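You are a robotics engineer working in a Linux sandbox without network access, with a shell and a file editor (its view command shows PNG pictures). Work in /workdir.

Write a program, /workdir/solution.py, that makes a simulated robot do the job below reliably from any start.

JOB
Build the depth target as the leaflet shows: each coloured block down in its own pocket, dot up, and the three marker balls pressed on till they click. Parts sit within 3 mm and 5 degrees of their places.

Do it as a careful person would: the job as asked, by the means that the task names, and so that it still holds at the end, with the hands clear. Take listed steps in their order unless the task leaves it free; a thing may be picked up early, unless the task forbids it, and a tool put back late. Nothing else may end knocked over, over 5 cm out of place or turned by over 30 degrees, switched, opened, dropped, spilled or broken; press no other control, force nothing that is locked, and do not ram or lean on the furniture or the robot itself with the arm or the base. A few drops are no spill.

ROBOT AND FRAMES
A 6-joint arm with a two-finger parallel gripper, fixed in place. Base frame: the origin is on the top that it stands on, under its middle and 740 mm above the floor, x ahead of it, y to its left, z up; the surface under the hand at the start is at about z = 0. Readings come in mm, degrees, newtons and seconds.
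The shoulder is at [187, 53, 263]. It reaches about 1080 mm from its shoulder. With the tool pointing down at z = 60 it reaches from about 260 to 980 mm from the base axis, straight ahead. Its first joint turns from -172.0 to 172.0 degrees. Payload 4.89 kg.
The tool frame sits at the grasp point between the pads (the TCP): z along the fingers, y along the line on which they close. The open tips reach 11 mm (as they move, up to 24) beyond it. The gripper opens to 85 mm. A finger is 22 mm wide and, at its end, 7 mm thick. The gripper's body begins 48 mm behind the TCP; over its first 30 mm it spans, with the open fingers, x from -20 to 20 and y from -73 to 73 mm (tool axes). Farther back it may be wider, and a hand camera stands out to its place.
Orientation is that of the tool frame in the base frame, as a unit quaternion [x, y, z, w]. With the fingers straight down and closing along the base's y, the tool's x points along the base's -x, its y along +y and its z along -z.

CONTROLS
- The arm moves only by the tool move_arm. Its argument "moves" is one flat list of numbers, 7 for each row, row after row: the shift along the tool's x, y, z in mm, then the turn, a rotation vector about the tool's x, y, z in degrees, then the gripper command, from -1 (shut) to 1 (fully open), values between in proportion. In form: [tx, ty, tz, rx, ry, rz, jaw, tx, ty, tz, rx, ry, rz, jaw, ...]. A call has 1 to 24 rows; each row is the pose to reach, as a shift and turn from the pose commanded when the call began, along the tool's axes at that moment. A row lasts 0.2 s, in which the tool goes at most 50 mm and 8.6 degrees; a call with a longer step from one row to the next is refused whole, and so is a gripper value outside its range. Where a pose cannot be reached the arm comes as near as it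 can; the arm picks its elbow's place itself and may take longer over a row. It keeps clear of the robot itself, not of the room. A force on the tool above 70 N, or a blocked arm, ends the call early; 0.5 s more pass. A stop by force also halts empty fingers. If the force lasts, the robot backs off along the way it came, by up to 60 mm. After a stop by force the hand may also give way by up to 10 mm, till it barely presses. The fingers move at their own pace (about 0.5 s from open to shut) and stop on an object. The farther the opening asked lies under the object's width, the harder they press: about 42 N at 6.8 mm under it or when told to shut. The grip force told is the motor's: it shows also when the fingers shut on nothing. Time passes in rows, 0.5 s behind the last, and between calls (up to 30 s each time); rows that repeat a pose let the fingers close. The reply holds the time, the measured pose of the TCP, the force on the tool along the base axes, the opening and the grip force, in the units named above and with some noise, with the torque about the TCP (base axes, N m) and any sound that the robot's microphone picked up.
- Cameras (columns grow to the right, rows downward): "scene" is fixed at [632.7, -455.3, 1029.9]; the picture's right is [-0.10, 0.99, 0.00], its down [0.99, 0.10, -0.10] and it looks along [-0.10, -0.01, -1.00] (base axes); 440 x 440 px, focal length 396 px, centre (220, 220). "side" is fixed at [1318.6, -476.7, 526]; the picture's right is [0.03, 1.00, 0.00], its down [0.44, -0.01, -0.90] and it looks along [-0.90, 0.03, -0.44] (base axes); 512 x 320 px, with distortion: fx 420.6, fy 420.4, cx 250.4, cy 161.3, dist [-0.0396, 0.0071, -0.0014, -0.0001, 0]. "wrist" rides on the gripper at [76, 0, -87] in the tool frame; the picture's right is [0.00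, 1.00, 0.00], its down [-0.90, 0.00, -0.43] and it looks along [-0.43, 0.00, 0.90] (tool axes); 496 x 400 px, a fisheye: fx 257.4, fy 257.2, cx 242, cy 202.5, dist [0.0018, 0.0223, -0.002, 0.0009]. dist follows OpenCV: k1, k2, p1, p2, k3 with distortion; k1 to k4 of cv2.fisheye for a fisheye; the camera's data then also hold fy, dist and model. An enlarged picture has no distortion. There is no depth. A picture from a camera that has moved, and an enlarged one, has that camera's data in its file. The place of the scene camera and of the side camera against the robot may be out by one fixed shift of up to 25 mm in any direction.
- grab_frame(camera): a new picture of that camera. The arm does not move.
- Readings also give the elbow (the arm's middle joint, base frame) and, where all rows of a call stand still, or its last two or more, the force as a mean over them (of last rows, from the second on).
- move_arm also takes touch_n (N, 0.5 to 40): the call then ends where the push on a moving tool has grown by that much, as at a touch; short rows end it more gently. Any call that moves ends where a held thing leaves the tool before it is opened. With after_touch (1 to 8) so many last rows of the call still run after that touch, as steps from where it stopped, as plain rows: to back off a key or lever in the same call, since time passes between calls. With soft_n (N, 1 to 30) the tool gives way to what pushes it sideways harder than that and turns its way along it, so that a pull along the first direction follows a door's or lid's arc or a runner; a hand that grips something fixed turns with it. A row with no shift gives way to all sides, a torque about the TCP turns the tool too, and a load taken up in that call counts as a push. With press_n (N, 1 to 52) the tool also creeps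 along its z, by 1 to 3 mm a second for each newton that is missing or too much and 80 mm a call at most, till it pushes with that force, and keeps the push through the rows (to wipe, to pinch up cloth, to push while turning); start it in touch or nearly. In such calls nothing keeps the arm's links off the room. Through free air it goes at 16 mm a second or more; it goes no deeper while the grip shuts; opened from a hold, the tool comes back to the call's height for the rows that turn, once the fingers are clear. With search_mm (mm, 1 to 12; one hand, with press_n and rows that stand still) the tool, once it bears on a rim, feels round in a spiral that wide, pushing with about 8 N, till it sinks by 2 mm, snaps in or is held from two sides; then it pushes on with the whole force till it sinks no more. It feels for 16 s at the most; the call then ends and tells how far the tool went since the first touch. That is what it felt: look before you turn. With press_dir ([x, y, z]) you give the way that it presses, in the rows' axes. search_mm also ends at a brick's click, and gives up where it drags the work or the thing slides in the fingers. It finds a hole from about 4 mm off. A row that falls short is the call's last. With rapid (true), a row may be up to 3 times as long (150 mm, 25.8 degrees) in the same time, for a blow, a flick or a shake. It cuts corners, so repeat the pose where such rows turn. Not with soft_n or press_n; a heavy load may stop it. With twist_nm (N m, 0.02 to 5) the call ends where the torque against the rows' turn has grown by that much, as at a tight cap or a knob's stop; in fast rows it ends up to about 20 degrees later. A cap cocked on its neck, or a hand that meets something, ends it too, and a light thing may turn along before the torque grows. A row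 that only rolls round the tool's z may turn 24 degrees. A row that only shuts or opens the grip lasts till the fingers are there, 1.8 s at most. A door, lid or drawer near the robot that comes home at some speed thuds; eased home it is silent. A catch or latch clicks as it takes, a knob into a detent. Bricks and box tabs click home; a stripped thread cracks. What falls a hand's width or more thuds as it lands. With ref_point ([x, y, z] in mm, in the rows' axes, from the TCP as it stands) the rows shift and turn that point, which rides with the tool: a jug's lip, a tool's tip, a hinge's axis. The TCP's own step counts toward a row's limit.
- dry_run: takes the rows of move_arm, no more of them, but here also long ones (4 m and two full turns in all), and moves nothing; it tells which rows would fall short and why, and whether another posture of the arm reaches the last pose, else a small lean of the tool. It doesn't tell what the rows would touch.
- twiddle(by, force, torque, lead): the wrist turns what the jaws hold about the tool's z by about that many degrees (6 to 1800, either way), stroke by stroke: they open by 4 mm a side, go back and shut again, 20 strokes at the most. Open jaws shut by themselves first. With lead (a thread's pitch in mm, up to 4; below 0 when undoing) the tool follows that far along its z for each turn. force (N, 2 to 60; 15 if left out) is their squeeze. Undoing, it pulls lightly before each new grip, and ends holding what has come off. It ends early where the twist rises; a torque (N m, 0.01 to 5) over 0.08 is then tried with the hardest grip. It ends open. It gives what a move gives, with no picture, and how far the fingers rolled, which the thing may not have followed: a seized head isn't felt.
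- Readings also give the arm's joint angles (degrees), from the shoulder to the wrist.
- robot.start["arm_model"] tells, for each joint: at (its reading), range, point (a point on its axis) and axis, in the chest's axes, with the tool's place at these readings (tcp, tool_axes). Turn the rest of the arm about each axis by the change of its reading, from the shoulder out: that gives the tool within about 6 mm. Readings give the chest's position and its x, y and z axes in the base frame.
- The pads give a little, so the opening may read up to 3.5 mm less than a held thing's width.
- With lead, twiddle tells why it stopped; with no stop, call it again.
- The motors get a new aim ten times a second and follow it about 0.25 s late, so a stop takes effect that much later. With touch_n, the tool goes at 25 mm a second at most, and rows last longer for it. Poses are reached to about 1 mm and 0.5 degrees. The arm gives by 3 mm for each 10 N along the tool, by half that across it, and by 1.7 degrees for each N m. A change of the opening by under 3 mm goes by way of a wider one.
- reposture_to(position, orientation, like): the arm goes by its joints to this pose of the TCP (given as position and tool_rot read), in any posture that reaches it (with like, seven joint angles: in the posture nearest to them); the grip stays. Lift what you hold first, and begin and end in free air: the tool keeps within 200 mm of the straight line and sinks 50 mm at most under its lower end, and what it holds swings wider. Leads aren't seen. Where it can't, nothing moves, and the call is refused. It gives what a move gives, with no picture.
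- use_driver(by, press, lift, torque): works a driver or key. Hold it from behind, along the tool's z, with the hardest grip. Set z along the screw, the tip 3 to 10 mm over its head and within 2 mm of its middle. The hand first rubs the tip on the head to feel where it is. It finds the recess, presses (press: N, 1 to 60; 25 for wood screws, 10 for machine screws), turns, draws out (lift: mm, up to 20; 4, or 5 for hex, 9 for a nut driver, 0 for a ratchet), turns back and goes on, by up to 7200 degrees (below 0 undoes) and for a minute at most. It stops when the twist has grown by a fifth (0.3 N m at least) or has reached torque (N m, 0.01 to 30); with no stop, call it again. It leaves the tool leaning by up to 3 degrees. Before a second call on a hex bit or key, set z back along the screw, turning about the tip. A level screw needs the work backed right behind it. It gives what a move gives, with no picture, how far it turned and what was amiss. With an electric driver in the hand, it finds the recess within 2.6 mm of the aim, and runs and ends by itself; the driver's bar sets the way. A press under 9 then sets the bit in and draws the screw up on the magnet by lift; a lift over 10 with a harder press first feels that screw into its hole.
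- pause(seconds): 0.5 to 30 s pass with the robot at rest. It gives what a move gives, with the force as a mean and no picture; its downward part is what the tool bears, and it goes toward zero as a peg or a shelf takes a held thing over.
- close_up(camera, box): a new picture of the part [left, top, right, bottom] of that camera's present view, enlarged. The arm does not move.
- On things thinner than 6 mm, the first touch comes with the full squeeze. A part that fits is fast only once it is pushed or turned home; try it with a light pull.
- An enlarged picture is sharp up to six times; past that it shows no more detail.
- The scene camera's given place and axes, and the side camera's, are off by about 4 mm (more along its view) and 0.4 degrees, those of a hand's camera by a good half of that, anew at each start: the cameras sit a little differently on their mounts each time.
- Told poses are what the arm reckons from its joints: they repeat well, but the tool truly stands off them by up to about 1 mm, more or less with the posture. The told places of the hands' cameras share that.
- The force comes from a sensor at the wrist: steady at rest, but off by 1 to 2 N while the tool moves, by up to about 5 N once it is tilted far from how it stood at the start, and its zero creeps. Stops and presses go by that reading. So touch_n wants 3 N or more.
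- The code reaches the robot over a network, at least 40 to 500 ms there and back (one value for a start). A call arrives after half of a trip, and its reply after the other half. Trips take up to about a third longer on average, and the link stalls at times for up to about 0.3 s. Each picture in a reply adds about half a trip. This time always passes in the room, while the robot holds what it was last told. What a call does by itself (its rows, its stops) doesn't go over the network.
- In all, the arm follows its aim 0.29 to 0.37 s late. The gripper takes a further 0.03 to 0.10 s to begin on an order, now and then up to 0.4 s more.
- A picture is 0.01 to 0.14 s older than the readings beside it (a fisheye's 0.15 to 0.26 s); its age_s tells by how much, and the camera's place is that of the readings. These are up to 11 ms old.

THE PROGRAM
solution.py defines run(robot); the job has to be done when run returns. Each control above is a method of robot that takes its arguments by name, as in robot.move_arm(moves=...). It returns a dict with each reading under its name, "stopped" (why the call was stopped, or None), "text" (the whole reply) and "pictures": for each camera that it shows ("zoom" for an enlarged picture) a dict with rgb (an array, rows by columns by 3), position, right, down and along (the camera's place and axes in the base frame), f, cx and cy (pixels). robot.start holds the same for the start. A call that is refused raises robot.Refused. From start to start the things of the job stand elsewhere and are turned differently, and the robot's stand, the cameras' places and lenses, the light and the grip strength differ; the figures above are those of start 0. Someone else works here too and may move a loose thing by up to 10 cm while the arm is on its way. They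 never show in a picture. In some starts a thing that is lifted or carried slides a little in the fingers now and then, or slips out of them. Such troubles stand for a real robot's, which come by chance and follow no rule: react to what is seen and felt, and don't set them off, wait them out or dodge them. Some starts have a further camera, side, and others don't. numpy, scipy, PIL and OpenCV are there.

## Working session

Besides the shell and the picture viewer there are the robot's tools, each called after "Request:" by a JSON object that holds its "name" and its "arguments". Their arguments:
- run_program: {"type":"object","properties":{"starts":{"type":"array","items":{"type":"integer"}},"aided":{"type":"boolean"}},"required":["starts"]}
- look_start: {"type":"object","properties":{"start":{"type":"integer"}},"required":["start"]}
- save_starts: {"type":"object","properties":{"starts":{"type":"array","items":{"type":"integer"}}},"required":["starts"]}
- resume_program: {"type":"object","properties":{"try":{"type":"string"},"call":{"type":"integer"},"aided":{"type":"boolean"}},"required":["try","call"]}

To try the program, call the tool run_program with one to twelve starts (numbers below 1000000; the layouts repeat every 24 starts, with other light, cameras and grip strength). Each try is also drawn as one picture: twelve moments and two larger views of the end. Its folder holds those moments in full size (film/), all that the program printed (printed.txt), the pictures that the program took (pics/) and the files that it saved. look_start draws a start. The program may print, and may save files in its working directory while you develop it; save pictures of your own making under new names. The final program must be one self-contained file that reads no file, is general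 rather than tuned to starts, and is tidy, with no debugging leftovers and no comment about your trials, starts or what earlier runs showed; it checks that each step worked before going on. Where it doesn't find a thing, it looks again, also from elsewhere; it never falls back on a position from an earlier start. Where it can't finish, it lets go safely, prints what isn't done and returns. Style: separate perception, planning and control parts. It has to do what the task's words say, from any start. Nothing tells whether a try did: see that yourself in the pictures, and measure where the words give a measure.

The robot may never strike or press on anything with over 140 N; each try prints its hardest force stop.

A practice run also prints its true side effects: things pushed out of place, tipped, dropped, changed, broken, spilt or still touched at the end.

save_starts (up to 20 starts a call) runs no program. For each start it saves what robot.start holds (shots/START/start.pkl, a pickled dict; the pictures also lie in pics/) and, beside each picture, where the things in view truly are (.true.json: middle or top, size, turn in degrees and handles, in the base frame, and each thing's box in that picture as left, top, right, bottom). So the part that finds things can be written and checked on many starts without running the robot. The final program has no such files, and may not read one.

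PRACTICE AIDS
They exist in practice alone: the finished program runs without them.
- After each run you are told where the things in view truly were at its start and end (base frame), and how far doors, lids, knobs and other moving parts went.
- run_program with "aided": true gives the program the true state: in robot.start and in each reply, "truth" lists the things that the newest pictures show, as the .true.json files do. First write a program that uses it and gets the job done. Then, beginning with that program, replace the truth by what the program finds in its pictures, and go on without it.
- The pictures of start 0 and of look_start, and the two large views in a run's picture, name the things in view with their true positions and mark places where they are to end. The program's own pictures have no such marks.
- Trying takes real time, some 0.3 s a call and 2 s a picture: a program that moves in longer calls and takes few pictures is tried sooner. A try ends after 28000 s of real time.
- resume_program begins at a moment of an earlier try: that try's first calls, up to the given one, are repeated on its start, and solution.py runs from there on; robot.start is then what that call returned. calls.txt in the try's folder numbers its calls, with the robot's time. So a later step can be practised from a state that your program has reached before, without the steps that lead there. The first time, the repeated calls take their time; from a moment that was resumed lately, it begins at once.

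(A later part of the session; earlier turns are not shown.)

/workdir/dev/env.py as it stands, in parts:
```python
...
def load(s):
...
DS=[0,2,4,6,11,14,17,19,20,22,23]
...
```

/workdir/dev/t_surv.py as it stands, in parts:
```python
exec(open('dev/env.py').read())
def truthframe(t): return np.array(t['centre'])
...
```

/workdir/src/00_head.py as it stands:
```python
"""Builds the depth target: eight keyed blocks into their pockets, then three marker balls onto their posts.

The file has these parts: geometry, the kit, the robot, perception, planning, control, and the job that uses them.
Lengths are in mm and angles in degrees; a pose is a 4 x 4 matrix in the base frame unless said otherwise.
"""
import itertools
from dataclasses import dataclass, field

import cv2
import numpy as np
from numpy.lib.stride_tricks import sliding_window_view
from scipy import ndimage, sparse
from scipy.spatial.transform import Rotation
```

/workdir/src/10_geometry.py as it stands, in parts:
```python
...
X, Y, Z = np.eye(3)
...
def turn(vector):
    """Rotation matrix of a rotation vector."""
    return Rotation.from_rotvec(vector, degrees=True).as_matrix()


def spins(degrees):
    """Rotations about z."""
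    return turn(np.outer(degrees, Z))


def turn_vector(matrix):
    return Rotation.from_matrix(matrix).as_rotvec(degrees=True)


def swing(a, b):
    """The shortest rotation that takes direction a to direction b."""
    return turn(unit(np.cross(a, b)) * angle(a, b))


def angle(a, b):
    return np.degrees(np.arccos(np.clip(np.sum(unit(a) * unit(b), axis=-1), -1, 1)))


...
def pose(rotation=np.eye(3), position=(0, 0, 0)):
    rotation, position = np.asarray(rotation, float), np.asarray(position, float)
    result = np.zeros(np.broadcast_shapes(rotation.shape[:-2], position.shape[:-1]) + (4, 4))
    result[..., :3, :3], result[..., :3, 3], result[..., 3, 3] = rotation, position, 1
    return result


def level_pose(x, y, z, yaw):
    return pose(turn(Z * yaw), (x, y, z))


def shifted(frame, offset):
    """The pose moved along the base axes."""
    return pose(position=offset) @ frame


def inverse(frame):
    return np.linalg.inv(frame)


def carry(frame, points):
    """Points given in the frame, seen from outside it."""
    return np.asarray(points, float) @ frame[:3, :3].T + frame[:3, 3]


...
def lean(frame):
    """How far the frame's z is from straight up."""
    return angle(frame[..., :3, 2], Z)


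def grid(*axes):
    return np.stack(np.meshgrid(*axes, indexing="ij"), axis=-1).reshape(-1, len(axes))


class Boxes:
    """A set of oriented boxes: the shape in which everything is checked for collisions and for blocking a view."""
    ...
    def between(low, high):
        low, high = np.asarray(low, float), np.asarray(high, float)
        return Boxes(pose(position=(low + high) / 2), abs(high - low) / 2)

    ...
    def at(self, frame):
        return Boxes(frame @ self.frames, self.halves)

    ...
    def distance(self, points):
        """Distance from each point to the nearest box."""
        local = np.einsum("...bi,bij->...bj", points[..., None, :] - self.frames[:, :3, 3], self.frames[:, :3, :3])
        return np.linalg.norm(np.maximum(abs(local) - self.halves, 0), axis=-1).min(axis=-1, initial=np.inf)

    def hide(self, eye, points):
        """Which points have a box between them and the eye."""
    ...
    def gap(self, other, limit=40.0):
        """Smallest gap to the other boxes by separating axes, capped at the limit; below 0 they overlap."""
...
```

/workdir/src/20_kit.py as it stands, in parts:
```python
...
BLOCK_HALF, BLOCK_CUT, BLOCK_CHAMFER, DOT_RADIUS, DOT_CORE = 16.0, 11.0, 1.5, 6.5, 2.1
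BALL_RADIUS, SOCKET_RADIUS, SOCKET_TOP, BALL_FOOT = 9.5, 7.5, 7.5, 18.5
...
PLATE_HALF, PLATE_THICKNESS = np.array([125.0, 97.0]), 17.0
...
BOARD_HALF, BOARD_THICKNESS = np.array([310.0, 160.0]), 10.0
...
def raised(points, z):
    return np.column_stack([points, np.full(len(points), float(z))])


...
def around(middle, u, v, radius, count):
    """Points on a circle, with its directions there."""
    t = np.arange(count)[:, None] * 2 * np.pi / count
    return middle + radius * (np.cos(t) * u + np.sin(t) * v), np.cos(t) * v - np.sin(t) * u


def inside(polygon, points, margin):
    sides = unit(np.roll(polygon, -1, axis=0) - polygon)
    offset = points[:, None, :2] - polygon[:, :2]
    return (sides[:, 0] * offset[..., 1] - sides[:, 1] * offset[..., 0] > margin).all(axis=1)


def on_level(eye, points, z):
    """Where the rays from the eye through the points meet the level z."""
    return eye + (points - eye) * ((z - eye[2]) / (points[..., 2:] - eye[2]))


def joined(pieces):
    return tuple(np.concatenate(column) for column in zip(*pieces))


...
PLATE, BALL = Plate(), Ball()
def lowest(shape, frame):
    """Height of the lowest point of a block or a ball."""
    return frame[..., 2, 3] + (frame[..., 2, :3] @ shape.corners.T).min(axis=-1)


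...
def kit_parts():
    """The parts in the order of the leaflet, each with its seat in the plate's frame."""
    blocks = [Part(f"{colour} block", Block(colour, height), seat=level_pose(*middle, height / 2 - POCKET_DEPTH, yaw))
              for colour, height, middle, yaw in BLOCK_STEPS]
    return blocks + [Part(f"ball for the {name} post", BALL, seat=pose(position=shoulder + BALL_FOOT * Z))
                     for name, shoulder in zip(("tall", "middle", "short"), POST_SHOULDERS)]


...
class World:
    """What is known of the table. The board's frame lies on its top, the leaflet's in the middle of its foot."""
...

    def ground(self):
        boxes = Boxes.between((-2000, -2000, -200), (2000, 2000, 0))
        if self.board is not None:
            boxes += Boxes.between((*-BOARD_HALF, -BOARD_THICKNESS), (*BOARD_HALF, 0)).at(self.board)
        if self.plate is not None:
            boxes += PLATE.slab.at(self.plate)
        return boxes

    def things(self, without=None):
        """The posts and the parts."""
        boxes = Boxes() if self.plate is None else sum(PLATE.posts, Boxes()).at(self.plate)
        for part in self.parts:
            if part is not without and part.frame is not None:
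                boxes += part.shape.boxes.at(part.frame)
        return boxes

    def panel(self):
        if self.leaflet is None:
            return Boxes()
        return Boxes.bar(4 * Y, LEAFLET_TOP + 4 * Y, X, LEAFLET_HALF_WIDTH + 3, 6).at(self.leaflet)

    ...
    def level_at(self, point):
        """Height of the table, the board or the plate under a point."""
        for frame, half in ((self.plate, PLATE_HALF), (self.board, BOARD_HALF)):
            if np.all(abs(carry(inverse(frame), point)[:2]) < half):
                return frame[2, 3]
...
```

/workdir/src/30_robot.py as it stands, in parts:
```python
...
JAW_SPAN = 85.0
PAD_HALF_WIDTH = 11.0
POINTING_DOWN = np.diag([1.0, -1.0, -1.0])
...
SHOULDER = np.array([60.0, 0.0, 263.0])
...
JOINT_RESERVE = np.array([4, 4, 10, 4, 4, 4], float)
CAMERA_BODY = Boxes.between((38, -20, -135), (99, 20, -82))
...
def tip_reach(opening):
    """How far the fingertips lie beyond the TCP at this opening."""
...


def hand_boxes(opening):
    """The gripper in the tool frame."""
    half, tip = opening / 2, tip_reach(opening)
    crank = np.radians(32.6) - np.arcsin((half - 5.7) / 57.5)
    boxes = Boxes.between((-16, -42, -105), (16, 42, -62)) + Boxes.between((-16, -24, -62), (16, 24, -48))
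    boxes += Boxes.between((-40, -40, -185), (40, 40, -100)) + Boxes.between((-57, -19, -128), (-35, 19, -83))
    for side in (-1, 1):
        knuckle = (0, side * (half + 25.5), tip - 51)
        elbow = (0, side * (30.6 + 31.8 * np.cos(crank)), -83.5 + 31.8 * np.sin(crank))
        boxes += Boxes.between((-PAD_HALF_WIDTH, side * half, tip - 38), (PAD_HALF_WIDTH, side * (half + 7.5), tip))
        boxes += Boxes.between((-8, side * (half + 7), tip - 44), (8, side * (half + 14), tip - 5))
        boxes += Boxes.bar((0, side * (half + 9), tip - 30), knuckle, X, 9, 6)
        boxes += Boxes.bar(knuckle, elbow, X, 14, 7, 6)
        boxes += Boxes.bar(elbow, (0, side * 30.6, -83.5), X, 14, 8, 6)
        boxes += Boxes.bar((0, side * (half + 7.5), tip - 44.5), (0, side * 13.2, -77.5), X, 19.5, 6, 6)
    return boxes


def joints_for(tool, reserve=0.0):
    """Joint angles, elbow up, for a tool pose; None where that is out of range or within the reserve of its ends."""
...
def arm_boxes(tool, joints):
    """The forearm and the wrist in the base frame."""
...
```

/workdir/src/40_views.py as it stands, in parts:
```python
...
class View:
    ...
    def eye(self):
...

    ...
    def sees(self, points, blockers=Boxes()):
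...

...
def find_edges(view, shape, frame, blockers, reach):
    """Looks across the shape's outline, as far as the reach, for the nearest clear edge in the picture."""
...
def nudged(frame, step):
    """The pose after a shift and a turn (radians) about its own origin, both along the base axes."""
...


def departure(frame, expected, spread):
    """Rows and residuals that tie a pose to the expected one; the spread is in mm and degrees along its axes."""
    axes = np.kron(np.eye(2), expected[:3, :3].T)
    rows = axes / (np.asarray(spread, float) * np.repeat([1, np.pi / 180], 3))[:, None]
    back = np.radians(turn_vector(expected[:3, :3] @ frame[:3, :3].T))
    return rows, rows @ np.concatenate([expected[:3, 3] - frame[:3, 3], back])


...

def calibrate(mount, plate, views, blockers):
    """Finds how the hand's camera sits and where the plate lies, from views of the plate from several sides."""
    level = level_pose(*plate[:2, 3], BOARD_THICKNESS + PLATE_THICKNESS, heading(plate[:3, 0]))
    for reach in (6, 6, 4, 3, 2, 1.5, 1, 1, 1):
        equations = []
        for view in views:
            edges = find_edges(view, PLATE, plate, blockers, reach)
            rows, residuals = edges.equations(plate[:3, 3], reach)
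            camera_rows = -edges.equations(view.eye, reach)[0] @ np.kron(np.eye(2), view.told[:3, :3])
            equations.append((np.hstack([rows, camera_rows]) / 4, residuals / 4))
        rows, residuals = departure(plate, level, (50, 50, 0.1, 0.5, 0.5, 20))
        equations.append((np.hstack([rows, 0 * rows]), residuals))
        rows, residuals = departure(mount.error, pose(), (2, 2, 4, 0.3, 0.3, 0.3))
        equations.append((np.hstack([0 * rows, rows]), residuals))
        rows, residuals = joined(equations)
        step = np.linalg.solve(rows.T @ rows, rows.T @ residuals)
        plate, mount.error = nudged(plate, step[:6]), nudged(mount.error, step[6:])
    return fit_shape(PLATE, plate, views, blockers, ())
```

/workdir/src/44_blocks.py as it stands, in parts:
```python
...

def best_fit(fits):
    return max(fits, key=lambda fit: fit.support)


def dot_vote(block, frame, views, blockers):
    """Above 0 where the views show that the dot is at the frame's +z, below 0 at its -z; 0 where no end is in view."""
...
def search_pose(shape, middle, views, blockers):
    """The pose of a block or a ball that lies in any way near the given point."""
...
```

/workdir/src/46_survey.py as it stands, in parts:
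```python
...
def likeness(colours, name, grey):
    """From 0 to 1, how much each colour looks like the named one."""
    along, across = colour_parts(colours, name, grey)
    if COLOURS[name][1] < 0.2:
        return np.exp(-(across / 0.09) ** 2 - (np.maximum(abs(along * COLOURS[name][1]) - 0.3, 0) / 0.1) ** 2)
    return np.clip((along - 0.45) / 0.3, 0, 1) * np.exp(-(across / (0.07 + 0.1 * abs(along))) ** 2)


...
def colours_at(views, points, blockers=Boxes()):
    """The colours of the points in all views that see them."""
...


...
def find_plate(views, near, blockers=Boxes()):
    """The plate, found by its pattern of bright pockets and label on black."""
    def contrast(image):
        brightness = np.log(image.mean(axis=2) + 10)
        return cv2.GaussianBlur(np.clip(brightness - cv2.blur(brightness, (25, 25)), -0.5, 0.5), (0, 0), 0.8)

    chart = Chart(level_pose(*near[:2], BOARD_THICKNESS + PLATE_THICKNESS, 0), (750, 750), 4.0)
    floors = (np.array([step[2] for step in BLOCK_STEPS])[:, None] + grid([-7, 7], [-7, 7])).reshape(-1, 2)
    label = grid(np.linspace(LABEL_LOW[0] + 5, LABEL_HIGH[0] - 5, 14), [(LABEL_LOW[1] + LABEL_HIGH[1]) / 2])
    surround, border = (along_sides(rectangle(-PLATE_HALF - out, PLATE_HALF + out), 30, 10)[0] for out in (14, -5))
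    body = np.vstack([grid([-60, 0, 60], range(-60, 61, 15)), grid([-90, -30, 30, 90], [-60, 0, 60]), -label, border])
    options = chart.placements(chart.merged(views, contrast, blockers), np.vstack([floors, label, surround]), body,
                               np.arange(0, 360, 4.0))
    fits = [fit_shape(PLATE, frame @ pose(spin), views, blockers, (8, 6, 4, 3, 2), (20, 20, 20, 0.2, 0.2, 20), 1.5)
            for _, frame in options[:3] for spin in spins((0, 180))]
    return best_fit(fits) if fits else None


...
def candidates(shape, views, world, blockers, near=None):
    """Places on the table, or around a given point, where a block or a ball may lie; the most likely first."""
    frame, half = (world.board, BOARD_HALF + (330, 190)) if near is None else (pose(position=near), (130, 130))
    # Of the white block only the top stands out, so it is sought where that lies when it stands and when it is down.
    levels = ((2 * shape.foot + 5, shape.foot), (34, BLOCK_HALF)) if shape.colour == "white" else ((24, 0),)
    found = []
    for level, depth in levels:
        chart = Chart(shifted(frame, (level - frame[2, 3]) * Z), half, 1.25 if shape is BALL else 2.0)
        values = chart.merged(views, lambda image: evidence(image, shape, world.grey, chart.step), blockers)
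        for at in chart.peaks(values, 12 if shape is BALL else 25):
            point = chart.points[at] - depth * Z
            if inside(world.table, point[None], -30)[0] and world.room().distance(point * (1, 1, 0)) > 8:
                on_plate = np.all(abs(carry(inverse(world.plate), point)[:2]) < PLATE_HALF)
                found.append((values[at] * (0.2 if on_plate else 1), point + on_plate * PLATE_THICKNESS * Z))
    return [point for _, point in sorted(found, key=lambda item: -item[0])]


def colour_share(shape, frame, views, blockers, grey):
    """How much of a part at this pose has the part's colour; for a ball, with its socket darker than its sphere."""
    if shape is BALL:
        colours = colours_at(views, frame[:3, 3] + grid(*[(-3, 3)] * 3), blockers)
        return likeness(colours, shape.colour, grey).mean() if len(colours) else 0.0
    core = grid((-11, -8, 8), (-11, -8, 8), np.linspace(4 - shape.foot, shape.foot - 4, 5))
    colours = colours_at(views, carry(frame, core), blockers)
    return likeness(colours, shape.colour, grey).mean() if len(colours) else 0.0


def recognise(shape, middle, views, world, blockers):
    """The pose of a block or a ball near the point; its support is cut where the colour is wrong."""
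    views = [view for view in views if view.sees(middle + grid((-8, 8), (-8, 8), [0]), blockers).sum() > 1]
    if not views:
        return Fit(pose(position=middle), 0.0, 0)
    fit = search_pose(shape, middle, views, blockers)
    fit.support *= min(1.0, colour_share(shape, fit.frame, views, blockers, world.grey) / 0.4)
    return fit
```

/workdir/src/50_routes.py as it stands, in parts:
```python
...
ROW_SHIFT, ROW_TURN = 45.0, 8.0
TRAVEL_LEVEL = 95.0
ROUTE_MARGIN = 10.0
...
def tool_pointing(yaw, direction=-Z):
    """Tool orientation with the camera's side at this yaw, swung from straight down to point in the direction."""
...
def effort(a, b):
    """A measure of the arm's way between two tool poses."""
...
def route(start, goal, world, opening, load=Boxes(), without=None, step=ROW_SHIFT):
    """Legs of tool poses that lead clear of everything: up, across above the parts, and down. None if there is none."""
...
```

View /workdir/m.png

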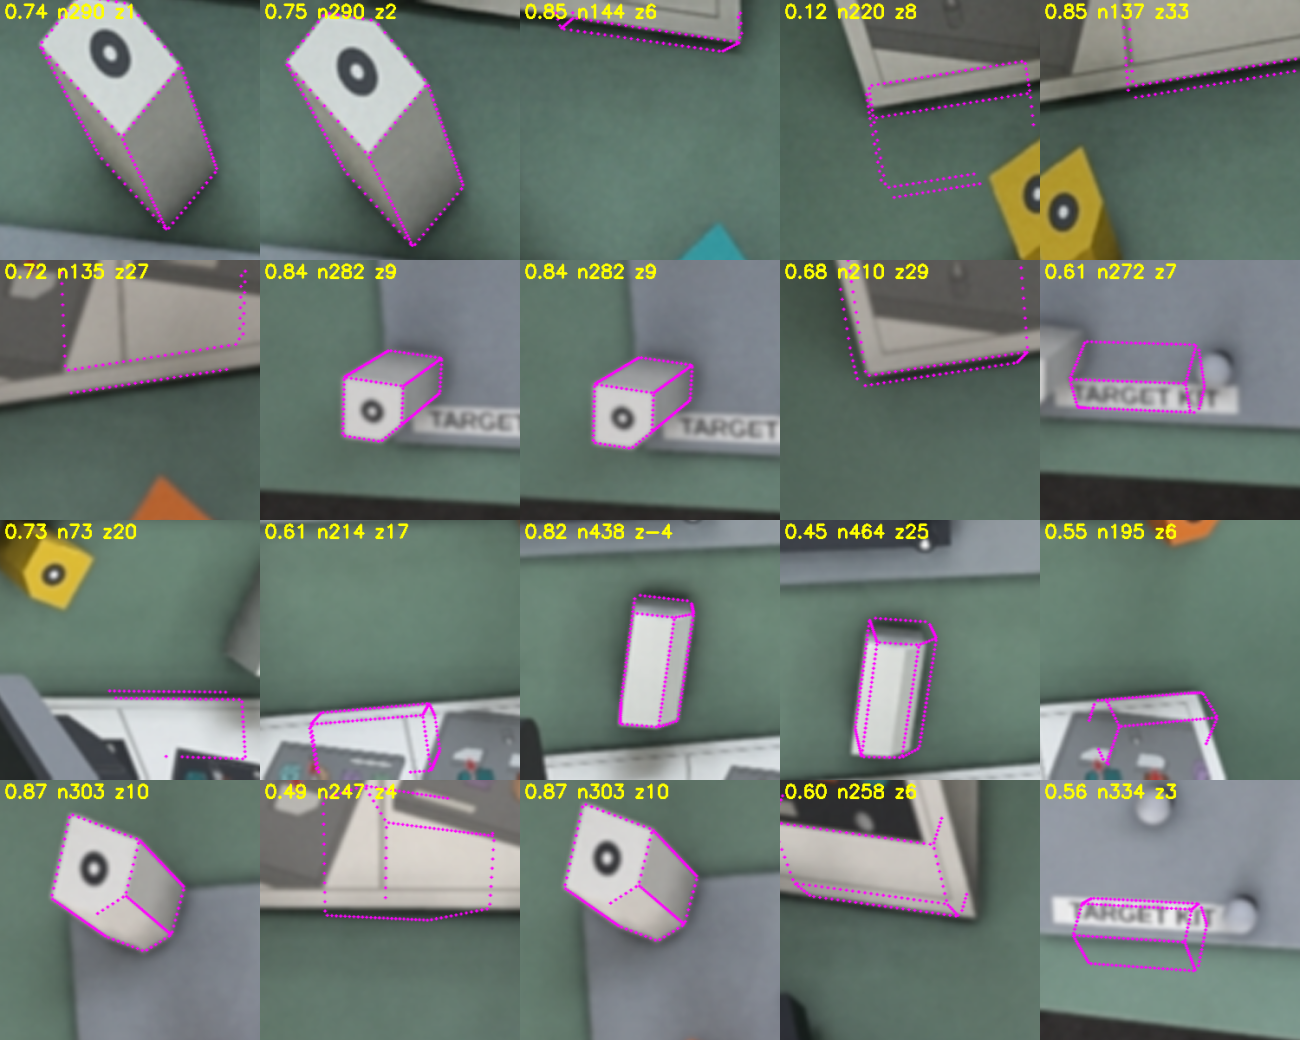

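```bash
cd /workdir && python - <<'E'
s=open('/workdir/src/46_survey.py').read()
a=s.index('            point = chart.points[at] - depth * Z'); b=s.index('def colour_share(')
s=s[:a]+'''            point = chart.points[at] - depth * Z
            on_plate = world.level_at(point) > BOARD_THICKNESS + 5
            at_leaflet = any(world.panel().hide(view.eye, on_level(view.eye, chart.points[at][None], 0))[0]
                             for view in views)
            if inside(world.table, point[None], -30)[0] and world.room().distance(point * (1, 1, 0)) > 8:
                doubts = 2 * on_plate + at_leaflet + (not inside(world.table, point[None], 0)[0])
                found.append((values[at] * 0.45 ** doubts, point + on_plate * PLATE_THICKNESS * Z))
    return [point for _, point in sorted(found, key=lambda item: -item[0])]


'''+s[b:]
a=s.index('def recognise(')
s=s[:a]+'''def recognise(shape, middle, views, world, blockers):
    """The pose of a block or a ball near the point; its support is cut where its colour or its place can't be."""
    views = [view for view in views if view.sees(middle + grid((-8, 8), (-8, 8), [0]), blockers).sum() > 1]
    if not views:
        return Fit(pose(position=middle), 0.0)
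    fit = search_pose(shape, middle, views, blockers)
    fit.support *= min(1.0, colour_share(shape, fit.frame, views, blockers, world.grey) / 0.4)
    if shape.boxes.at(fit.frame).gap(world.room()) < -8 or lowest(shape, fit.frame) < -10:
        fit.support *= 0.5
    return fit
'''
s=s.replace('''    """How much of a part at this pose has the part's colour; for a ball, with its socket darker than its sphere."""
    if shape is BALL:
        colours = colours_at(views, frame[:3, 3] + grid(*[(-3, 3)] * 3), blockers)
        return likeness(colours, shape.colour, grey).mean() if len(colours) else 0.0
    core = grid((-11, -8, 8), (-11, -8, 8), np.linspace(4 - shape.foot, shape.foot - 4, 5))
    colours = colours_at(views, carry(frame, core), blockers)
''','''    """How much of a block or a ball at this pose has its colour."""
    colours = colours_at(views, carry(frame, 0.65 * shape.corners), blockers)
''')
s=s.replace("    return np.clip((along - 0.45) / 0.3, 0, 1) * np.exp(-(across / (0.07 + 0.1 * abs(along))) ** 2)","    lit = np.clip(colours.max(axis=-1) / (0.6 * grey.mean()), 0.5, 1)\n    return lit * np.clip((along - 0.45) / 0.3, 0, 1) * np.exp(-(across / (0.07 + 0.1 * abs(along))) ** 2)")
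open('/workdir/src/46_survey.py','w').write(s)

s=open('/workdir/src/40_views.py').read()
a=s.index('def departure('); b=s.index('def calibrate(')
s=s[:a]+'''def departure(frame, expected, spread, axes=None):
    """Rows and residuals that tie a pose to the expected one, with a spread in mm and degrees along the axes."""
    rows = np.kron(np.eye(2), (expected if axes is None else axes)[:3, :3].T)
    rows /= (np.asarray(spread, float) * np.repeat([1, np.pi / 180], 3))[:, None]
    back = np.radians(turn_vector(expected[:3, :3] @ frame[:3, :3].T))
    return rows, rows @ np.concatenate([expected[:3, 3] - frame[:3, 3], back])


@dataclass
class Fit:
    """A pose found in pictures. The support is the share of the outline that the pictures bear out."""
    frame: np.ndarray
    support: float


def best_fit(fits):
    return max(fits, key=lambda fit: fit.support)


def support(shape, frame, views, blockers, tolerance=0.6):
    agreement = np.concatenate([find_edges(view, shape, frame, blockers, 1.0).agreement(tolerance) for view in views])
    return agreement.sum() / max(len(agreement), 20)


def fit_shape(shape, frame, views, blockers, reaches, spread=(10, 10, 10, 20, 20, 20), axes=None, tolerance=0.6):
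    """Moves the shape from the given pose until its outline lies on the edges in all views."""
    expected = frame
    for reach in reaches:
        equations = [find_edges(view, shape, frame, blockers, reach).equations(frame[:3, 3], reach) for view in views]
        rows, residuals = joined(equations + [departure(frame, expected, spread, axes)])
        frame = nudged(frame, np.linalg.solve(rows.T @ rows, rows.T @ residuals))
    return Fit(frame, support(shape, frame, views, blockers, tolerance))


'''+s[b:]
s=s.replace("return fit_shape(PLATE, plate, views, blockers, ())","return Fit(plate, support(PLATE, plate, views, blockers))")
open('/workdir/src/40_views.py','w').write(s)
s=open('/workdir/src/44_blocks.py').read()
s=s.replace('''def best_fit(fits):
    return max(fits, key=lambda fit: fit.support)


''','')
s+='''

def fit_held(shape, tool, held, views):
    """The pose of a part between the fingers, where it can only have slid along the pads or turned about their line."""
    loose = 10 if shape is BALL else 0.7
    spread = (4, 0.7, 4, loose, 12, loose)

    def fitted(frames):
        return best_fit(fit_shape(shape, frame, views, Boxes(), (3, 2, 1.5, 1, 1), spread, tool) for frame in frames)

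    fit = fitted([tool @ held])
    if fit.support < 0.75:
        slid = fitted(tool @ pose(turn(Y * pitch) @ held[:3, :3], held[:3, 3] + (x, 0, z))
                      for x, z, pitch in grid((-5, 0, 5), (-4, 0, 5, 10), (-24, -12, 0, 12, 24)))
        fit = slid if slid.support > fit.support + 0.03 else fit
    return fit


def refit_plate(plate, views, blockers):
    """The plate near where it was."""
    return fit_shape(PLATE, plate, views, blockers, (5, 4, 3, 2, 1.5, 1), (10, 10, 0.5, 0.15, 0.15, 5))
'''
open('/workdir/src/44_blocks.py','w').write(s)
s=open('/workdir/src/46_survey.py').read()
s=s.replace("(20, 20, 20, 0.2, 0.2, 20), 1.5)\n            for _, frame in options[:3] for spin in spins((0, 180))]","(20, 20, 20, 0.2, 0.2, 20),\n                      tolerance=1.5) for _, frame in options[:3] for spin in spins((0, 180))]")
s=s.replace("    return best_fit(fits) if fits else None","    return best_fit(fits + [Fit(chart.frame, 0.0)])")
open('/workdir/src/46_survey.py','w').write(s)
s=open('/workdir/src/30_robot.py').read()
s=s.replace("def hand_boxes(opening):","@functools.cache\ndef hand_boxes(opening):").replace("PAD_HALF_WIDTH = 11.0","PAD_HALF_WIDTH, PAD_LENGTH = 11.0, 38.0").replace("boxes += Boxes.between((-PAD_HALF_WIDTH, side * half, tip - 38), (PAD_HALF_WIDTH, side * (half + 7.5), tip))","boxes += Boxes.between((-PAD_HALF_WIDTH, side * half, tip - PAD_LENGTH),\n                               (PAD_HALF_WIDTH, side * (half + 7.5), tip))")
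open('/workdir/src/30_robot.py','w').write(s)
s=open('/workdir/src/00_head.py').read()
s=s.replace("import itertools","import functools\nimport itertools"); open('/workdir/src/00_head.py','w').write(s)
s=open('/workdir/src/50_routes.py').read()
s=s.replace("TRAVEL_LEVEL = 95.0","TRAVEL_LEVEL = 110.0"); open('/workdir/src/50_routes.py','w').write(s)
s=open('/workdir/src/20_kit.py').read()
s=s.replace('''    def ground(self):''','''    def move_plate(self, frame):
        self.plate = frame
        for part in self.parts:
            if part.fitted:
                part.frame = frame @ part.seat

    def ground(self):''')
s=s.replace("Boxes.between((*-BOARD_HALF, -BOARD_THICKNESS), (*BOARD_HALF, 0))","Boxes.between((*-BOARD_HALF - 1, -BOARD_THICKNESS), (*BOARD_HALF + 1, 0))")
open('/workdir/src/20_kit.py','w').write(s)
E
cat > src/54_grasps.py <<'E'


# ======================================================================================================================
# Planning: grasps, and where to take a part
# ======================================================================================================================

APPROACH, LIFT = 50.0, 30.0
JAW_ROOM, TIGHT_JAW_ROOM = 14.0, 7.0
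GROUND_GAP, THING_GAP, AMPLE_GAP = 1.5, 2.0, 8.0
SEAT_LEAN, WORK_LEAN = 24.0, 66.0


@dataclass(eq=False)
class Grasp:
    """How a part is held: its pose in the tool frame, its width there, and how well the pads lie on it (0 to 1)."""
    held: np.ndarray
    width: float
    hold: float

    def tool(self, frame):
        """The tool's pose when the part is at this pose."""
        return frame @ inverse(self.held)

    @property
    def slant(self):
        """The angle between the tool and the part's axis; 0 for a grasp straight from its top."""
        return angle(self.held[:3, 2], -Z)


def grips(shape):
    """The ways to close on a part: axes whose y is the closing line, the width, and the spots in their x and z that
    the pads should cover, with the worth of each."""
    if shape is BALL:
        disc = np.vstack([around(np.zeros(2), X[:2], Y[:2], radius, 12)[0] for radius in (3, 4.5, 6, 8, 10)])
        return [(spin, 2 * BALL_RADIUS, disc, None) for spin in spins(range(0, 180, 15))]
    length = np.arange(BLOCK_CHAMFER + 1 - shape.foot, shape.foot, 2)
    side = grid(np.arange(1 - BLOCK_HALF, BLOCK_HALF - BLOCK_CUT, 2), length)
    return [(turn(Z * 0), 2 * BLOCK_HALF, side, 1 / 95), (turn(Z * 90), 2 * BLOCK_HALF, side, 1 / 95),
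            (turn(Z * 45), 2 * BLOCK_HALF * np.sqrt(2), grid((-5, 5), length), 1 / 45),
            (turn(X * 90), 2 * shape.foot, grid(np.arange(-13, 12, 2), np.arange(-13, 12, 2)), 1 / 150)]


@functools.cache
def grasps(shape):
    """All grasps of a part in which the pads get a fair hold and nothing else of the hand touches it."""
    found = []
    for axes, width, spots, worth in grips(shape):
        tip, fingers = tip_reach(width), hand_boxes(width + 1)
        depths = (-14, -11, -8, -6, -5) if shape is BALL else np.arange(-15, shape.foot - 7, 3)
        pitches = np.arange(-90, 91, 10) if shape is BALL else np.arange(-180, 180, 10)
        for pitch, aside, depth in grid(pitches, (-4, 0, 4), depths):
            held = pose(turn(Y * pitch) @ POINTING_DOWN @ axes.T, (aside, 0, tip + depth))
            on_pad = carry(held, np.insert(spots, 1, 0, axis=1) @ axes.T)
            covered = (abs(on_pad[:, 0]) <= PAD_HALF_WIDTH) & (abs(tip - PAD_LENGTH / 2 - on_pad[:, 2]) <= PAD_LENGTH / 2)
            hold = min(1.0, covered.sum() * worth) if worth else 3 * covered.mean() - 2
            if hold > 0.33 and (shape is BALL or shape.boxes.at(held).gap(fingers, 2) > 0.2):
                found += [Grasp(pose(spin) @ held, width, hold - 0.02 * abs(aside) - 0.004 * abs(depth + 5))
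                          for spin in spins((0, 180))]
    return found


class Room:
    """Judges how much room the hand has among the things on the table, one part left out."""

    def __init__(self, world, part):
        self.ground, self.things = world.ground(), world.things(part) + world.room()

    def spare(self, tool, opening):
        """Room beyond the least that the hand needs at this pose, up to an ample amount; below 0 it can't go there."""
        joints = joints_for(tool, JOINT_RESERVE)
        if joints is None:
            return -np.inf
        fingers = hand_boxes(opening).at(tool)
        spare = 2 * (fingers.gap(self.ground, AMPLE_GAP) - GROUND_GAP)
        if spare >= 0:
            spare = min(spare, fingers.gap(self.things, AMPLE_GAP) - THING_GAP)
        if spare >= 0:
            bulk = CAMERA_BODY.at(tool) + arm_boxes(tool, joints)
            spare = min(spare, bulk.gap(self.ground + self.things, 3 * AMPLE_GAP) - ROUTE_MARGIN)
        return spare

    def to_work(self, tool, width, jaw_room):
        """The same for all that the hand does where it takes or leaves a part: it comes, closes or opens, and lifts."""
        spare = np.inf
        for offset, opening in ((0 * Z, width + jaw_room), (0 * Z, width), (-APPROACH * tool[:3, 2], width + jaw_room),
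                                (-0.4 * APPROACH * tool[:3, 2], width + jaw_room), (LIFT * Z, width)):
            spare = min(spare, self.spare(shifted(tool, offset), min(opening, JAW_SPAN)))
            if spare < 0:
                break
        return spare


def crowding(spare):
    """The cost of having little room."""
    return np.inf if spare < 0 else 1.5 * (1 - spare / (AMPLE_GAP - THING_GAP)) ** 2


def cheapest(options, extra_cost, limit=np.inf, enough=0.05):
    """The least total cost and what comes with it. Options are (cost, item); the extra cost gives (cost, result)."""
    best = (np.inf, None)
    for count, (cost, item) in enumerate(sorted(options, key=lambda option: option[0])):
        if cost + enough >= best[0] or count >= limit:
            break
        extra, result = extra_cost(item)
        if cost + extra < best[0]:
            best = (cost + extra, result)
    return best


def resting_poses(shape, upright):
    """How a part can rest on a level surface, up to a turn about the vertical."""
    if upright:
        rotations = [np.eye(3)]
    elif shape is BALL:
        rotations = [turn(Y * 84) @ spin for spin in spins(range(0, 360, 15))]
    else:
        rotations = [swing(normal, -Z) for normal in shape.normals[:5] if abs(normal).max() > 0.99]
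    return [pose(rotation, -lowest(shape, pose(rotation)) * Z) for rotation in rotations]


class Planner:
    """Decides how to grasp a part and where to take it: to its seat, or first to a free spot on the board, from which
    it can be grasped better. Each choice comes as (cost, result), with a result of None where there is no way."""

    def __init__(self, world, part, tool):
        self.world, self.part, self.tool, self.room = world, part, tool, Room(world, part)
        self.spots = self._free_spots()

    def _free_spots(self):
        world = self.world
        spots = carry(world.board, raised(grid(*(np.arange(35 - half, half - 34, 15) for half in BOARD_HALF)), 0))
        free = (world.things(self.part) + PLATE.slab.at(world.plate) + world.room()).distance(spots + 10 * Z)
        reach = np.linalg.norm((spots - SHOULDER)[:, :2], axis=1)
        costs = (np.maximum(85 - free, 0) / 25) ** 2 + (np.maximum(abs(reach - 610) - 140, 0) / 80) ** 2
        costs += np.linalg.norm(spots - self.part.frame[:3, 3], axis=1) / 1000
        chosen = []
        for cost, spot in sorted(zip(costs[free > 40], spots[free > 40]), key=lambda item: item[0]):
            if len(chosen) < 8 and all(np.linalg.norm(spot - other) > 40 for _, other in chosen):
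                chosen.append((cost, spot))
        return chosen

    def _place(self, grasp, options, limit=np.inf):
        def room_there(frame):
            return crowding(self.room.to_work(grasp.tool(frame), grasp.width, TIGHT_JAW_ROOM)), frame

        return cheapest(options, room_there, limit)

    def seat(self, grasp):
        """The part's pose in its seat."""
        seat = self.world.plate @ self.part.seat
        if grasp.slant > SEAT_LEAN or grasp.width > 2 * BLOCK_HALF:
            return np.inf, None
        frames = seat @ pose(spins(range(0, 360, 15) if self.part.is_ball else [0]))
        return self._place(grasp, [(effort(self.tool, grasp.tool(frame)) / 1000, frame) for frame in frames])

    def spot(self, grasp, upright, check=None):
        """A pose in which to set the part down, standing or lying."""
        rests = [(lean(grasp.tool(rest) @ pose(POINTING_DOWN)), rest) for rest in resting_poses(self.part.shape, upright)]
        slant, rest = min(rests, key=lambda item: item[0])
        options = []
        for (cost, spot), yaw in itertools.product(self.spots if slant < WORK_LEAN else (), range(0, 360, 30)):
            frame = level_pose(*spot, yaw) @ rest
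            options.append((cost + effort(self.tool, grasp.tool(frame)) / 500, frame))
        if check is None:
            return self._place(grasp, options, 60)

        def leads_on(frame):
            cost = self._place(grasp, [(0, frame)])[0]
            return (cost + check(frame), frame) if cost < np.inf else (np.inf, None)

        return cheapest(options, leads_on, 30, enough=2.5)

    def _grasp(self, frame, cost_of, then, limit=np.inf):
        """The best grasp of the part at this pose, with the opening to come with, given the cost of going on."""
        def total(grasp):
            tool = grasp.tool(frame)
            cost, opening = min((crowding(self.room.to_work(tool, grasp.width, room)) + extra, grasp.width + room)
                                for room, extra in ((JAW_ROOM, 0), (TIGHT_JAW_ROOM, 0.5)))
            return (cost + then(grasp)[0], (grasp, min(opening, JAW_SPAN))) if cost < np.inf else (np.inf, None)

        everything = grasps(self.part.shape)
        tools = frame @ inverse(np.array([grasp.held for grasp in everything]))
        slants, turns = angle(tools[:, :3, 2], -Z), angle(tools[:, :3, 0], self.tool[:3, 0])
        options = [(2 * (1 - grasp.hold) + (slant / 50) ** 2 + spin / 1500 + cost_of(grasp), grasp)
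                   for grasp, slant, spin in zip(everything, slants, turns) if slant < WORK_LEAN]
        return cheapest([option for option in options if option[0] < np.inf], total, limit, enough=0.15)

    def grasp_to_seat(self, frame):
        return self._grasp(frame, lambda grasp: grasp.slant / 20 if grasp.slant < SEAT_LEAN - 3 else np.inf, self.seat)

    def grasp_to_stand(self, frame, limit=np.inf):
        return self._grasp(frame, lambda grasp: (grasp.slant / 50) ** 2 if grasp.slant < WORK_LEAN - 3 else np.inf,
                           lambda grasp: self.spot(grasp, True), limit)

    def grasp_to_lay(self, frame):
        return self._grasp(frame, lambda grasp: 0, lambda grasp: self.spot(grasp, False))

    def grasp(self):
        """The grasp with which to take the part now, and the opening to come with."""
        frame = self.part.frame
        for choose, bound in ((self.grasp_to_seat, 3.5), (self.grasp_to_stand, 6.0), (self.grasp_to_seat, np.inf),
                              (self.grasp_to_lay, 4.0), (self.grasp_to_stand, np.inf), (self.grasp_to_lay, np.inf)):
            cost, choice = choose(frame)
            if cost < bound:
                return choice
        return None

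    def resting_place(self, grasp):
        """Where to set the held part down so that it can be grasped better: standing if that can be."""
        for upright, check in ((True, lambda frame: self.grasp_to_seat(frame)[0]), (True, None),
                               (False, lambda frame: self.grasp_to_stand(frame, 150)[0]), (False, None)):
            frame = self.spot(grasp, upright, check)[1]
            if frame is not None:
                return frame
        return None
E
cat > dev/mkworlds.py <<'E'
exec(open('dev/env.py').read())
out={}
for s in DS:
    d=load(s); W=World(); W.plate=calibrate(d['mount'],d['plate'],d['by']('plate'),Boxes()).frame; V=d['by']('survey'); tr=d['truth']
    W.board=level_pose(*tr['target kit board']['centre'][:2],10,tr['target kit board']['yaw']); t=tr['leaflet']; W.leaflet=level_pose(*t['centre'][:2],0,t['yaw'])@pose(position=(0,-96.5,0))
    balls=[t for k,t in tr.items() if k.startswith('ball')]; F=[]
    for p in W.parts:
        t=balls.pop() if p.is_ball else tr[p.name]; f=level_pose(*t['centre'],t['yaw'])@pose(position=4.5*Z*p.is_ball)
        if t['tilt']: f=search_pose(p.shape,np.array(t['centre']),d['parts'][(t['name'],*t['centre'])][1],Boxes()).frame; f=shifted(f,Z*max(0,-lowest(p.shape,f)))
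        F.append(f)
    out[s]=(W.plate,W.board,W.leaflet,F)
pickle.dump(out,open('dev/worlds.pkl','wb'))
E
cat > dev/t_plan.py <<'E'
exec(open('dev/env.py').read())
A=pickle.load(open('dev/worlds.pkl','rb')); parts=kit_parts(); t0=time.time()
print([len(grasps(p.shape)) for p in parts],'%.1fs'%(time.time()-t0))
for s in map(int,sys.argv[1:]):
    W=World(*A[s][:3],parts=parts); o='%d:'%s
    for p,f in zip(W.parts,A[s][3]): p.frame=f; p.fitted=False
    tool=pose(tool_pointing(180),(500,-200,300))
    for p in W.parts:
        o+='\n  %s lean %.0f:'%(p.name[:6],lean(p.frame)); n=0
        for k in range(4):
            t0=time.time(); P=Planner(W,p,tool); c=P.grasp()
            if c is None: o+=' NONE'; break
            g,op=c; tool=g.tool(p.frame); sp=P.room.to_work(tool,g.width,op-g.width); P.tool=tool; dest=P.seat(g)[1]; seat=dest is not None
            if not seat: dest=P.resting_place(g)
            r=route(shifted(tool,LIFT*Z),shifted(g.tool(dest),LIFT*Z),W,g.width,p.shape.boxes.at(g.held),p)
            o+=' [w%.0f+%.0f slant %.0f toollean %.0f hold %.2f spare %.1f/%.1f -> %s %.1fs%s]'%(g.width,op-g.width,g.slant,angle(tool[:3,2],-Z),g.hold,sp,P.room.to_work(g.tool(dest),g.width,7),'seat' if seat else 'lean%.0f'%lean(dest),time.time()-t0,'' if r else ' NOROUTE')
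            p.frame=dest; tool=g.tool(dest); n+=1
            if seat: break
        if n==1 and g.slant<1 and lean(tool)>179 and sp>4 and r and time.time()-t0<2: o=o[:o.rindex('\n')]
    print(o,flush=True)
E
python dev/mkworlds.py; python dev/t_plan.py 0 2 4 6 11 14 > /tmp/a 2>&1 & python dev/t_plan.py 17 19 20 22 23 > /tmp/b 2>&1; wait; cat /tmp/a /tmp/b
```

```text
[6490, 6870, 6262, 6694, 4902, 5738, 5342, 6018, 6170, 6170, 6170] 3.5s
0:
  white  lean 0: [w32+14 slant 10 toollean 10 hold 1.00 spare 6.0/5.3 -> seat 0.1s]
  ball f lean 0: [w19+14 slant 0 toollean 0 hold 0.98 spare 6.0/1.5 -> seat 9.0s]
  ball f lean 0: [w19+14 slant 0 toollean 0 hold 0.98 spare 6.0/1.5 -> seat 8.0s]
  ball f lean 85: NONE
2:
  white  lean 90: NONE
  yellow lean 90: NONE
  blue b lean 0: [w32+14 slant 10 toollean 10 hold 1.00 spare 6.0/6.0 -> seat 0.1s]
  teal b lean 0: [w32+14 slant 20 toollean 20 hold 0.59 spare 5.1/5.1 -> seat 0.1s]
  ball f lean 0: [w19+14 slant 0 toollean 0 hold 0.98 spare 6.0/1.5 -> seat 10.9s]
  ball f lean 0: [w19+14 slant 0 toollean 0 hold 0.98 spare 6.0/1.5 -> seat 13.5s]
  ball f lean 0: [w19+14 slant 20 toollean 20 hold 0.98 spare 5.8/1.5 -> seat 3.8s]
4:
  red bl lean 0: [w32+14 slant 20 toollean 20 hold 0.98 spare 6.0/6.0 -> seat 0.1s]
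  green  lean 0: [w32+14 slant 10 toollean 10 hold 0.83 spare 6.0/4.7 -> seat 0.2s]
  ball f lean 0: [w19+14 slant 0 toollean 0 hold 0.98 spare 6.0/1.5 -> seat 13.0s]
  ball f lean 0: [w19+14 slant 0 toollean 0 hold 0.98 spare 6.0/1.5 -> seat 15.2s]
  ball f lean 84: [w19+14 slant 90 toollean 7 hold 0.50 spare 2.1/3.7 -> lean84 3.9s] [w19+14 slant 80 toollean 4 hold 0.50 spare 4.5/4.5 -> lean84 4.9s] [w19+14 slant 80 toollean 4 hold 0.50 spare 4.5/4.5 -> lean84 4.6s] [w19+14 slant 80 toollean 4 hold 0.50 spare 4.5/4.5 -> lean84 4.7s]
6:
  red bl lean 0: [w32+14 slant 10 toollean 10 hold 1.00 spare 6.0/6.0 -> seat 0.2s]
  purple lean 0: [w32+14 slant 10 toollean 10 hold 0.74 spare 6.0/6.0 -> lean0 1.6s] [w32+14 slant 0 toollean 0 hold 0.31 spare 6.0/6.0 -> seat 0.6s]
  ball f lean 83: [w19+14 slant 80 toollean 8 hold 0.50 spare 1.2/4.4 -> lean84 4.5s] [w19+14 slant 60 toollean 24 hold 0.27 spare 1.1/3.0 -> lean0 14.3s] [w19+14 slant 0 toollean 0 hold 0.98 spare 6.0/1.5 -> seat 15.2s]
  ball f lean 0: [w19+14 slant 30 toollean 30 hold 0.84 spare 6.0/6.0 -> lean0 17.7s] [w19+14 slant 0 toollean 0 hold 0.98 spare 6.0/1.5 -> seat 14.6s]
  ball f lean 0: [w19+14 slant 0 toollean 0 hold 0.98 spare 6.0/1.5 -> seat 13.8s]
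11:
  orange lean 90: [w42+14 slant 90 toollean 10 hold 0.66 spare 6.0/6.0 -> lean90 33.2s] [w32+14 slant 50 toollean 40 hold 0.58 spare 5.1/6.0 -> lean0 1.3s] [w32+14 slant 0 toollean 0 hold 1.00 spare 6.0/6.0 -> seat 0.2s]
  ball f lean 0: [w19+14 slant 0 toollean 0 hold 0.98 spare 2.7/1.5 -> seat 8.5s]
  ball f lean 0: [w19+14 slant 0 toollean 0 hold 0.98 spare 6.0/1.5 -> seat 14.7s]
  ball f lean 0: [w19+14 slant 20 toollean 20 hold 0.98 spare 5.8/1.5 -> seat 4.1s]
14:
  white  lean 0: [w32+14 slant 10 toollean 10 hold 0.99 spare 6.0/6.0 -> seat 0.1s]
  yellow lean 21: [w32+14 slant 50 toollean 29 hold 0.90 spare 6.0/6.0 -> lean0 1.0s] [w32+14 slant 0 toollean 0 hold 1.00 spare 6.0/6.0 -> seat 0.2s]
  blue b lean 90: [w32+14 slant 30 toollean 60 hold 0.83 spare 4.2/6.0 -> lean0 1.0s] [w32+14 slant 0 toollean 0 hold 0.99 spare 6.0/6.0 -> seat 0.1s]
  green  lean 0: [w32+14 slant 20 toollean 20 hold 0.56 spare 6.0/6.0 -> seat 0.3s]
  ball f lean 0: [w19+14 slant 0 toollean 0 hold 0.98 spare 6.0/1.5 -> seat 12.3s]
  ball f lean 0: [w19+14 slant 0 toollean 0 hold 0.98 spare 6.0/1.5 -> seat 13.7s]
  ball f lean 0: [w19+14 slant 0 toollean 0 hold 0.98 spare 6.0/1.5 -> seat 13.9s]
[6490, 6870, 6262, 6694, 4902, 5738, 5342, 6018, 6170, 6170, 6170] 3.5s
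17:
  red bl lean 0: [w32+14 slant 10 toollean 10 hold 0.88 spare 4.9/6.0 -> seat 0.1s]
  blue b lean 0: [w32+14 slant 20 toollean 20 hold 1.00 spare 6.0/6.0 -> seat 0.1s]
  purple lean 24: [w32+14 slant 30 toollean 15 hold 0.77 spare 6.0/4.8 -> lean0 1.3s] [w32+14 slant 0 toollean 0 hold 0.31 spare 6.0/6.0 -> seat 0.5s]
  ball f lean 0: [w19+14 slant 0 toollean 0 hold 0.50 spare 4.0/2.5 -> seat 8.1s]
  ball f lean 0: [w19+14 slant 0 toollean 0 hold 0.98 spare 6.0/1.5 -> seat 10.6s]
  ball f lean 87: NONE
19:
  white  lean 0: [w32+14 slant 20 toollean 20 hold 0.46 spare 6.0/5.8 -> seat 0.1s]
  yellow lean 0: [w32+14 slant 20 toollean 20 hold 0.77 spare 6.0/6.0 -> seat 0.1s]
  ball f lean 82: [w19+14 slant 80 toollean 6 hold 0.50 spare 2.5/4.5 -> lean84 3.7s] [w19+14 slant 60 toollean 24 hold 0.27 spare 1.2/3.0 -> lean0 11.8s] [w19+14 slant 0 toollean 0 hold 0.98 spare 6.0/1.5 -> seat 15.8s]
  ball f lean 0: [w19+14 slant 0 toollean 0 hold 0.98 spare 6.0/1.5 -> seat 13.7s]
  ball f lean 0: [w19+14 slant 0 toollean 0 hold 0.98 spare 6.0/1.5 -> seat 9.6s]
20:
  white  lean 90: [w66+14 slant 90 toollean 0 hold 0.97 spare 5.0/5.0 -> lean90 35.1s] [w32+14 slant 30 toollean 60 hold 0.83 spare 3.9/6.0 -> lean0 0.9s] [w32+14 slant 0 toollean 0 hold 1.00 spare 6.0/6.0 -> seat 0.1s]
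  blue b lean 90: [w32+14 slant 100 toollean 10 hold 0.70 spare 6.0/6.0 -> lean90 20.7s] [w32+14 slant 50 toollean 40 hold 0.65 spare 5.7/6.0 -> lean0 0.8s] [w32+14 slant 0 toollean 0 hold 1.00 spare 6.0/6.0 -> seat 0.1s]
  orange lean 0: [w32+14 slant 20 toollean 20 hold 0.99 spare 6.0/5.8 -> seat 0.1s]
  ball f lean 0: [w19+14 slant 0 toollean 0 hold 0.98 spare 5.7/1.5 -> seat 8.5s]
  ball f lean 0: [w19+14 slant 0 toollean 0 hold 0.98 spare 6.0/1.5 -> seat 14.9s]
  ball f lean 0: [w19+14 slant 0 toollean 0 hold 0.98 spare 6.0/1.5 -> seat 12.2s]
22:
  white  lean 90: [w32+14 slant 100 toollean 10 hold 1.00 spare 6.0/6.0 -> lean90 11.5s] [w32+14 slant 50 toollean 40 hold 0.98 spare 6.0/6.0 -> lean0 1.4s] [w32+14 slant 0 toollean 0 hold 0.98 spare 6.0/6.0 -> seat 0.4s]
  ball f lean 0: [w19+14 slant 10 toollean 10 hold 0.98 spare 6.0/1.5 -> seat 6.6s]
  ball f lean 0: [w19+14 slant 10 toollean 10 hold 0.50 spare 0.3/2.5 -> seat 2.9s]
  ball f lean 0: [w19+14 slant 0 toollean 0 hold 0.98 spare 6.0/1.5 -> seat 13.3s]
23:
  white  lean 90: [w32+14 slant 100 toollean 10 hold 0.74 spare 6.0/6.0 -> lean90 26.6s] [w32+14 slant 50 toollean 40 hold 0.65 spare 5.7/6.0 -> lean0 0.6s] [w32+14 slant 0 toollean 0 hold 1.00 spare 6.0/6.0 -> seat 0.2s]
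  yellow lean 0: [w32+14 slant 20 toollean 20 hold 0.92 spare 6.0/6.0 -> seat 0.2s]
  green  lean 0: [w32+14 slant 10 toollean 10 hold 0.83 spare 6.0/4.7 -> seat 0.2s]
  teal b lean 18: [w32+14 slant 10 toollean 12 hold 0.55 spare 6.0/6.0 -> seat 0.6s]
  orange lean 0: [w32+14 slant 20 toollean 20 hold 0.84 spare 6.0/6.0 -> seat 0.3s]
  ball f lean 0: [w19+14 slant 0 toollean 0 hold 0.98 spare 6.0/1.5 -> seat 15.3s]
  ball f lean 0: [w19+14 slant 0 toollean 0 hold 0.98 spare 6.0/1.5 -> seat 13.7s]
  ball f lean 0: [w19+14 slant 0 toollean 0 hold 0.98 spare 6.0/1.5 -> seat 11.2s]
```

```bash
cd /workdir && cat > /tmp/v.py <<'E'
exec(open('dev/env.py').read())
A=pickle.load(open('dev/worlds.pkl','rb')); parts=kit_parts()
for s,k in ((2,1),(2,2)):
    W=World(*A[s][:3],parts=parts)
    for p,f in zip(W.parts,A[s][3]): p.frame=f
    p=parts[k]; print(p.frame, carry(inverse(W.leaflet),p.frame[:3,3]), W.leaflet[:3,:3].T@p.frame[:3,:3],sep='\n'); R=Room(W,p); rows=[]
    for g in grasps(p.shape):
        t=g.tool(p.frame); j=joints_for(t,JOINT_RESERVE)
        if angle(t[:3,2],-Z)>66 or j is None: continue
        f=hand_boxes(g.width+7).at(t); b=CAMERA_BODY.at(t)+arm_boxes(t,j)
        r=(g.width,angle(t[:3,2],-Z),g.hold,f.gap(R.ground),f.gap(R.things),b.gap(R.things+R.ground),R.to_work(t,g.width,7)); rows.append(r)
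    rows=np.array(rows); print(len(rows)); o=np.argsort(-np.minimum(rows[:,3],rows[:,4]).clip(None,3)-rows[:,5].clip(None,12)/100); print(rows[o[:8]])
E
python /tmp/v.py
```

```text
[[  -0.44    0.43    0.79  848.81]
 [  -0.56    0.56   -0.62 -626.32]
 [  -0.71   -0.71   -0.     14.97]
 [   0.      0.      0.      1.  ]]
[-259.86 -295.93   14.97]
[[-0.1   0.1  -0.99]
 [ 0.7  -0.7  -0.14]
 [-0.71 -0.71 -0.  ]]
373
[[45.25 29.81  0.29  5.91 31.13 40.    6.  ]
 [45.25 29.81  0.36  3.31 30.64 38.73  1.54]
 [45.25 29.81  0.42  5.3  33.19 40.    5.51]
 [45.25 29.81  0.35  7.9  33.68 40.    6.  ]
 [45.25 39.81  0.37  4.46 29.96 12.82  2.82]
 [45.25 39.81  0.31  8.81 28.53 15.27  5.27]
 [45.25 39.81  0.41  6.5  28.08 12.98  2.98]
 [45.25 29.81  0.29  7.29 35.73 40.    6.  ]]
[[  -0.37    0.37   -0.85  586.55]
 [   0.6    -0.6    -0.52 -737.28]
 [  -0.71   -0.71   -0.     14.87]
 [   0.      0.      0.      1.  ]]
[-157.5   -30.2    14.87]
[[ 0.69 -0.69  0.22]
 [-0.15  0.15  0.98]
 [-0.71 -0.71 -0.  ]]
935
[[45.25  9.99  0.39  4.52 14.56 12.5   2.5 ]
 [45.25  9.99  0.38  7.48 15.36 20.99  6.  ]
 [45.25  9.99  0.38  7.48 15.36 14.34  4.34]
 [45.25  9.99  0.39  4.52 14.56 19.2   3.69]
 [45.25  9.99  0.47  5.21 11.01 16.52  5.08]
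 [45.25  9.99  0.29  8.86  7.93 15.63  5.63]
 [45.25  9.99  0.42  8.17 11.52 18.31  6.  ]
 [45.25  9.99  0.39  5.91  7.17 13.84  3.84]]
```

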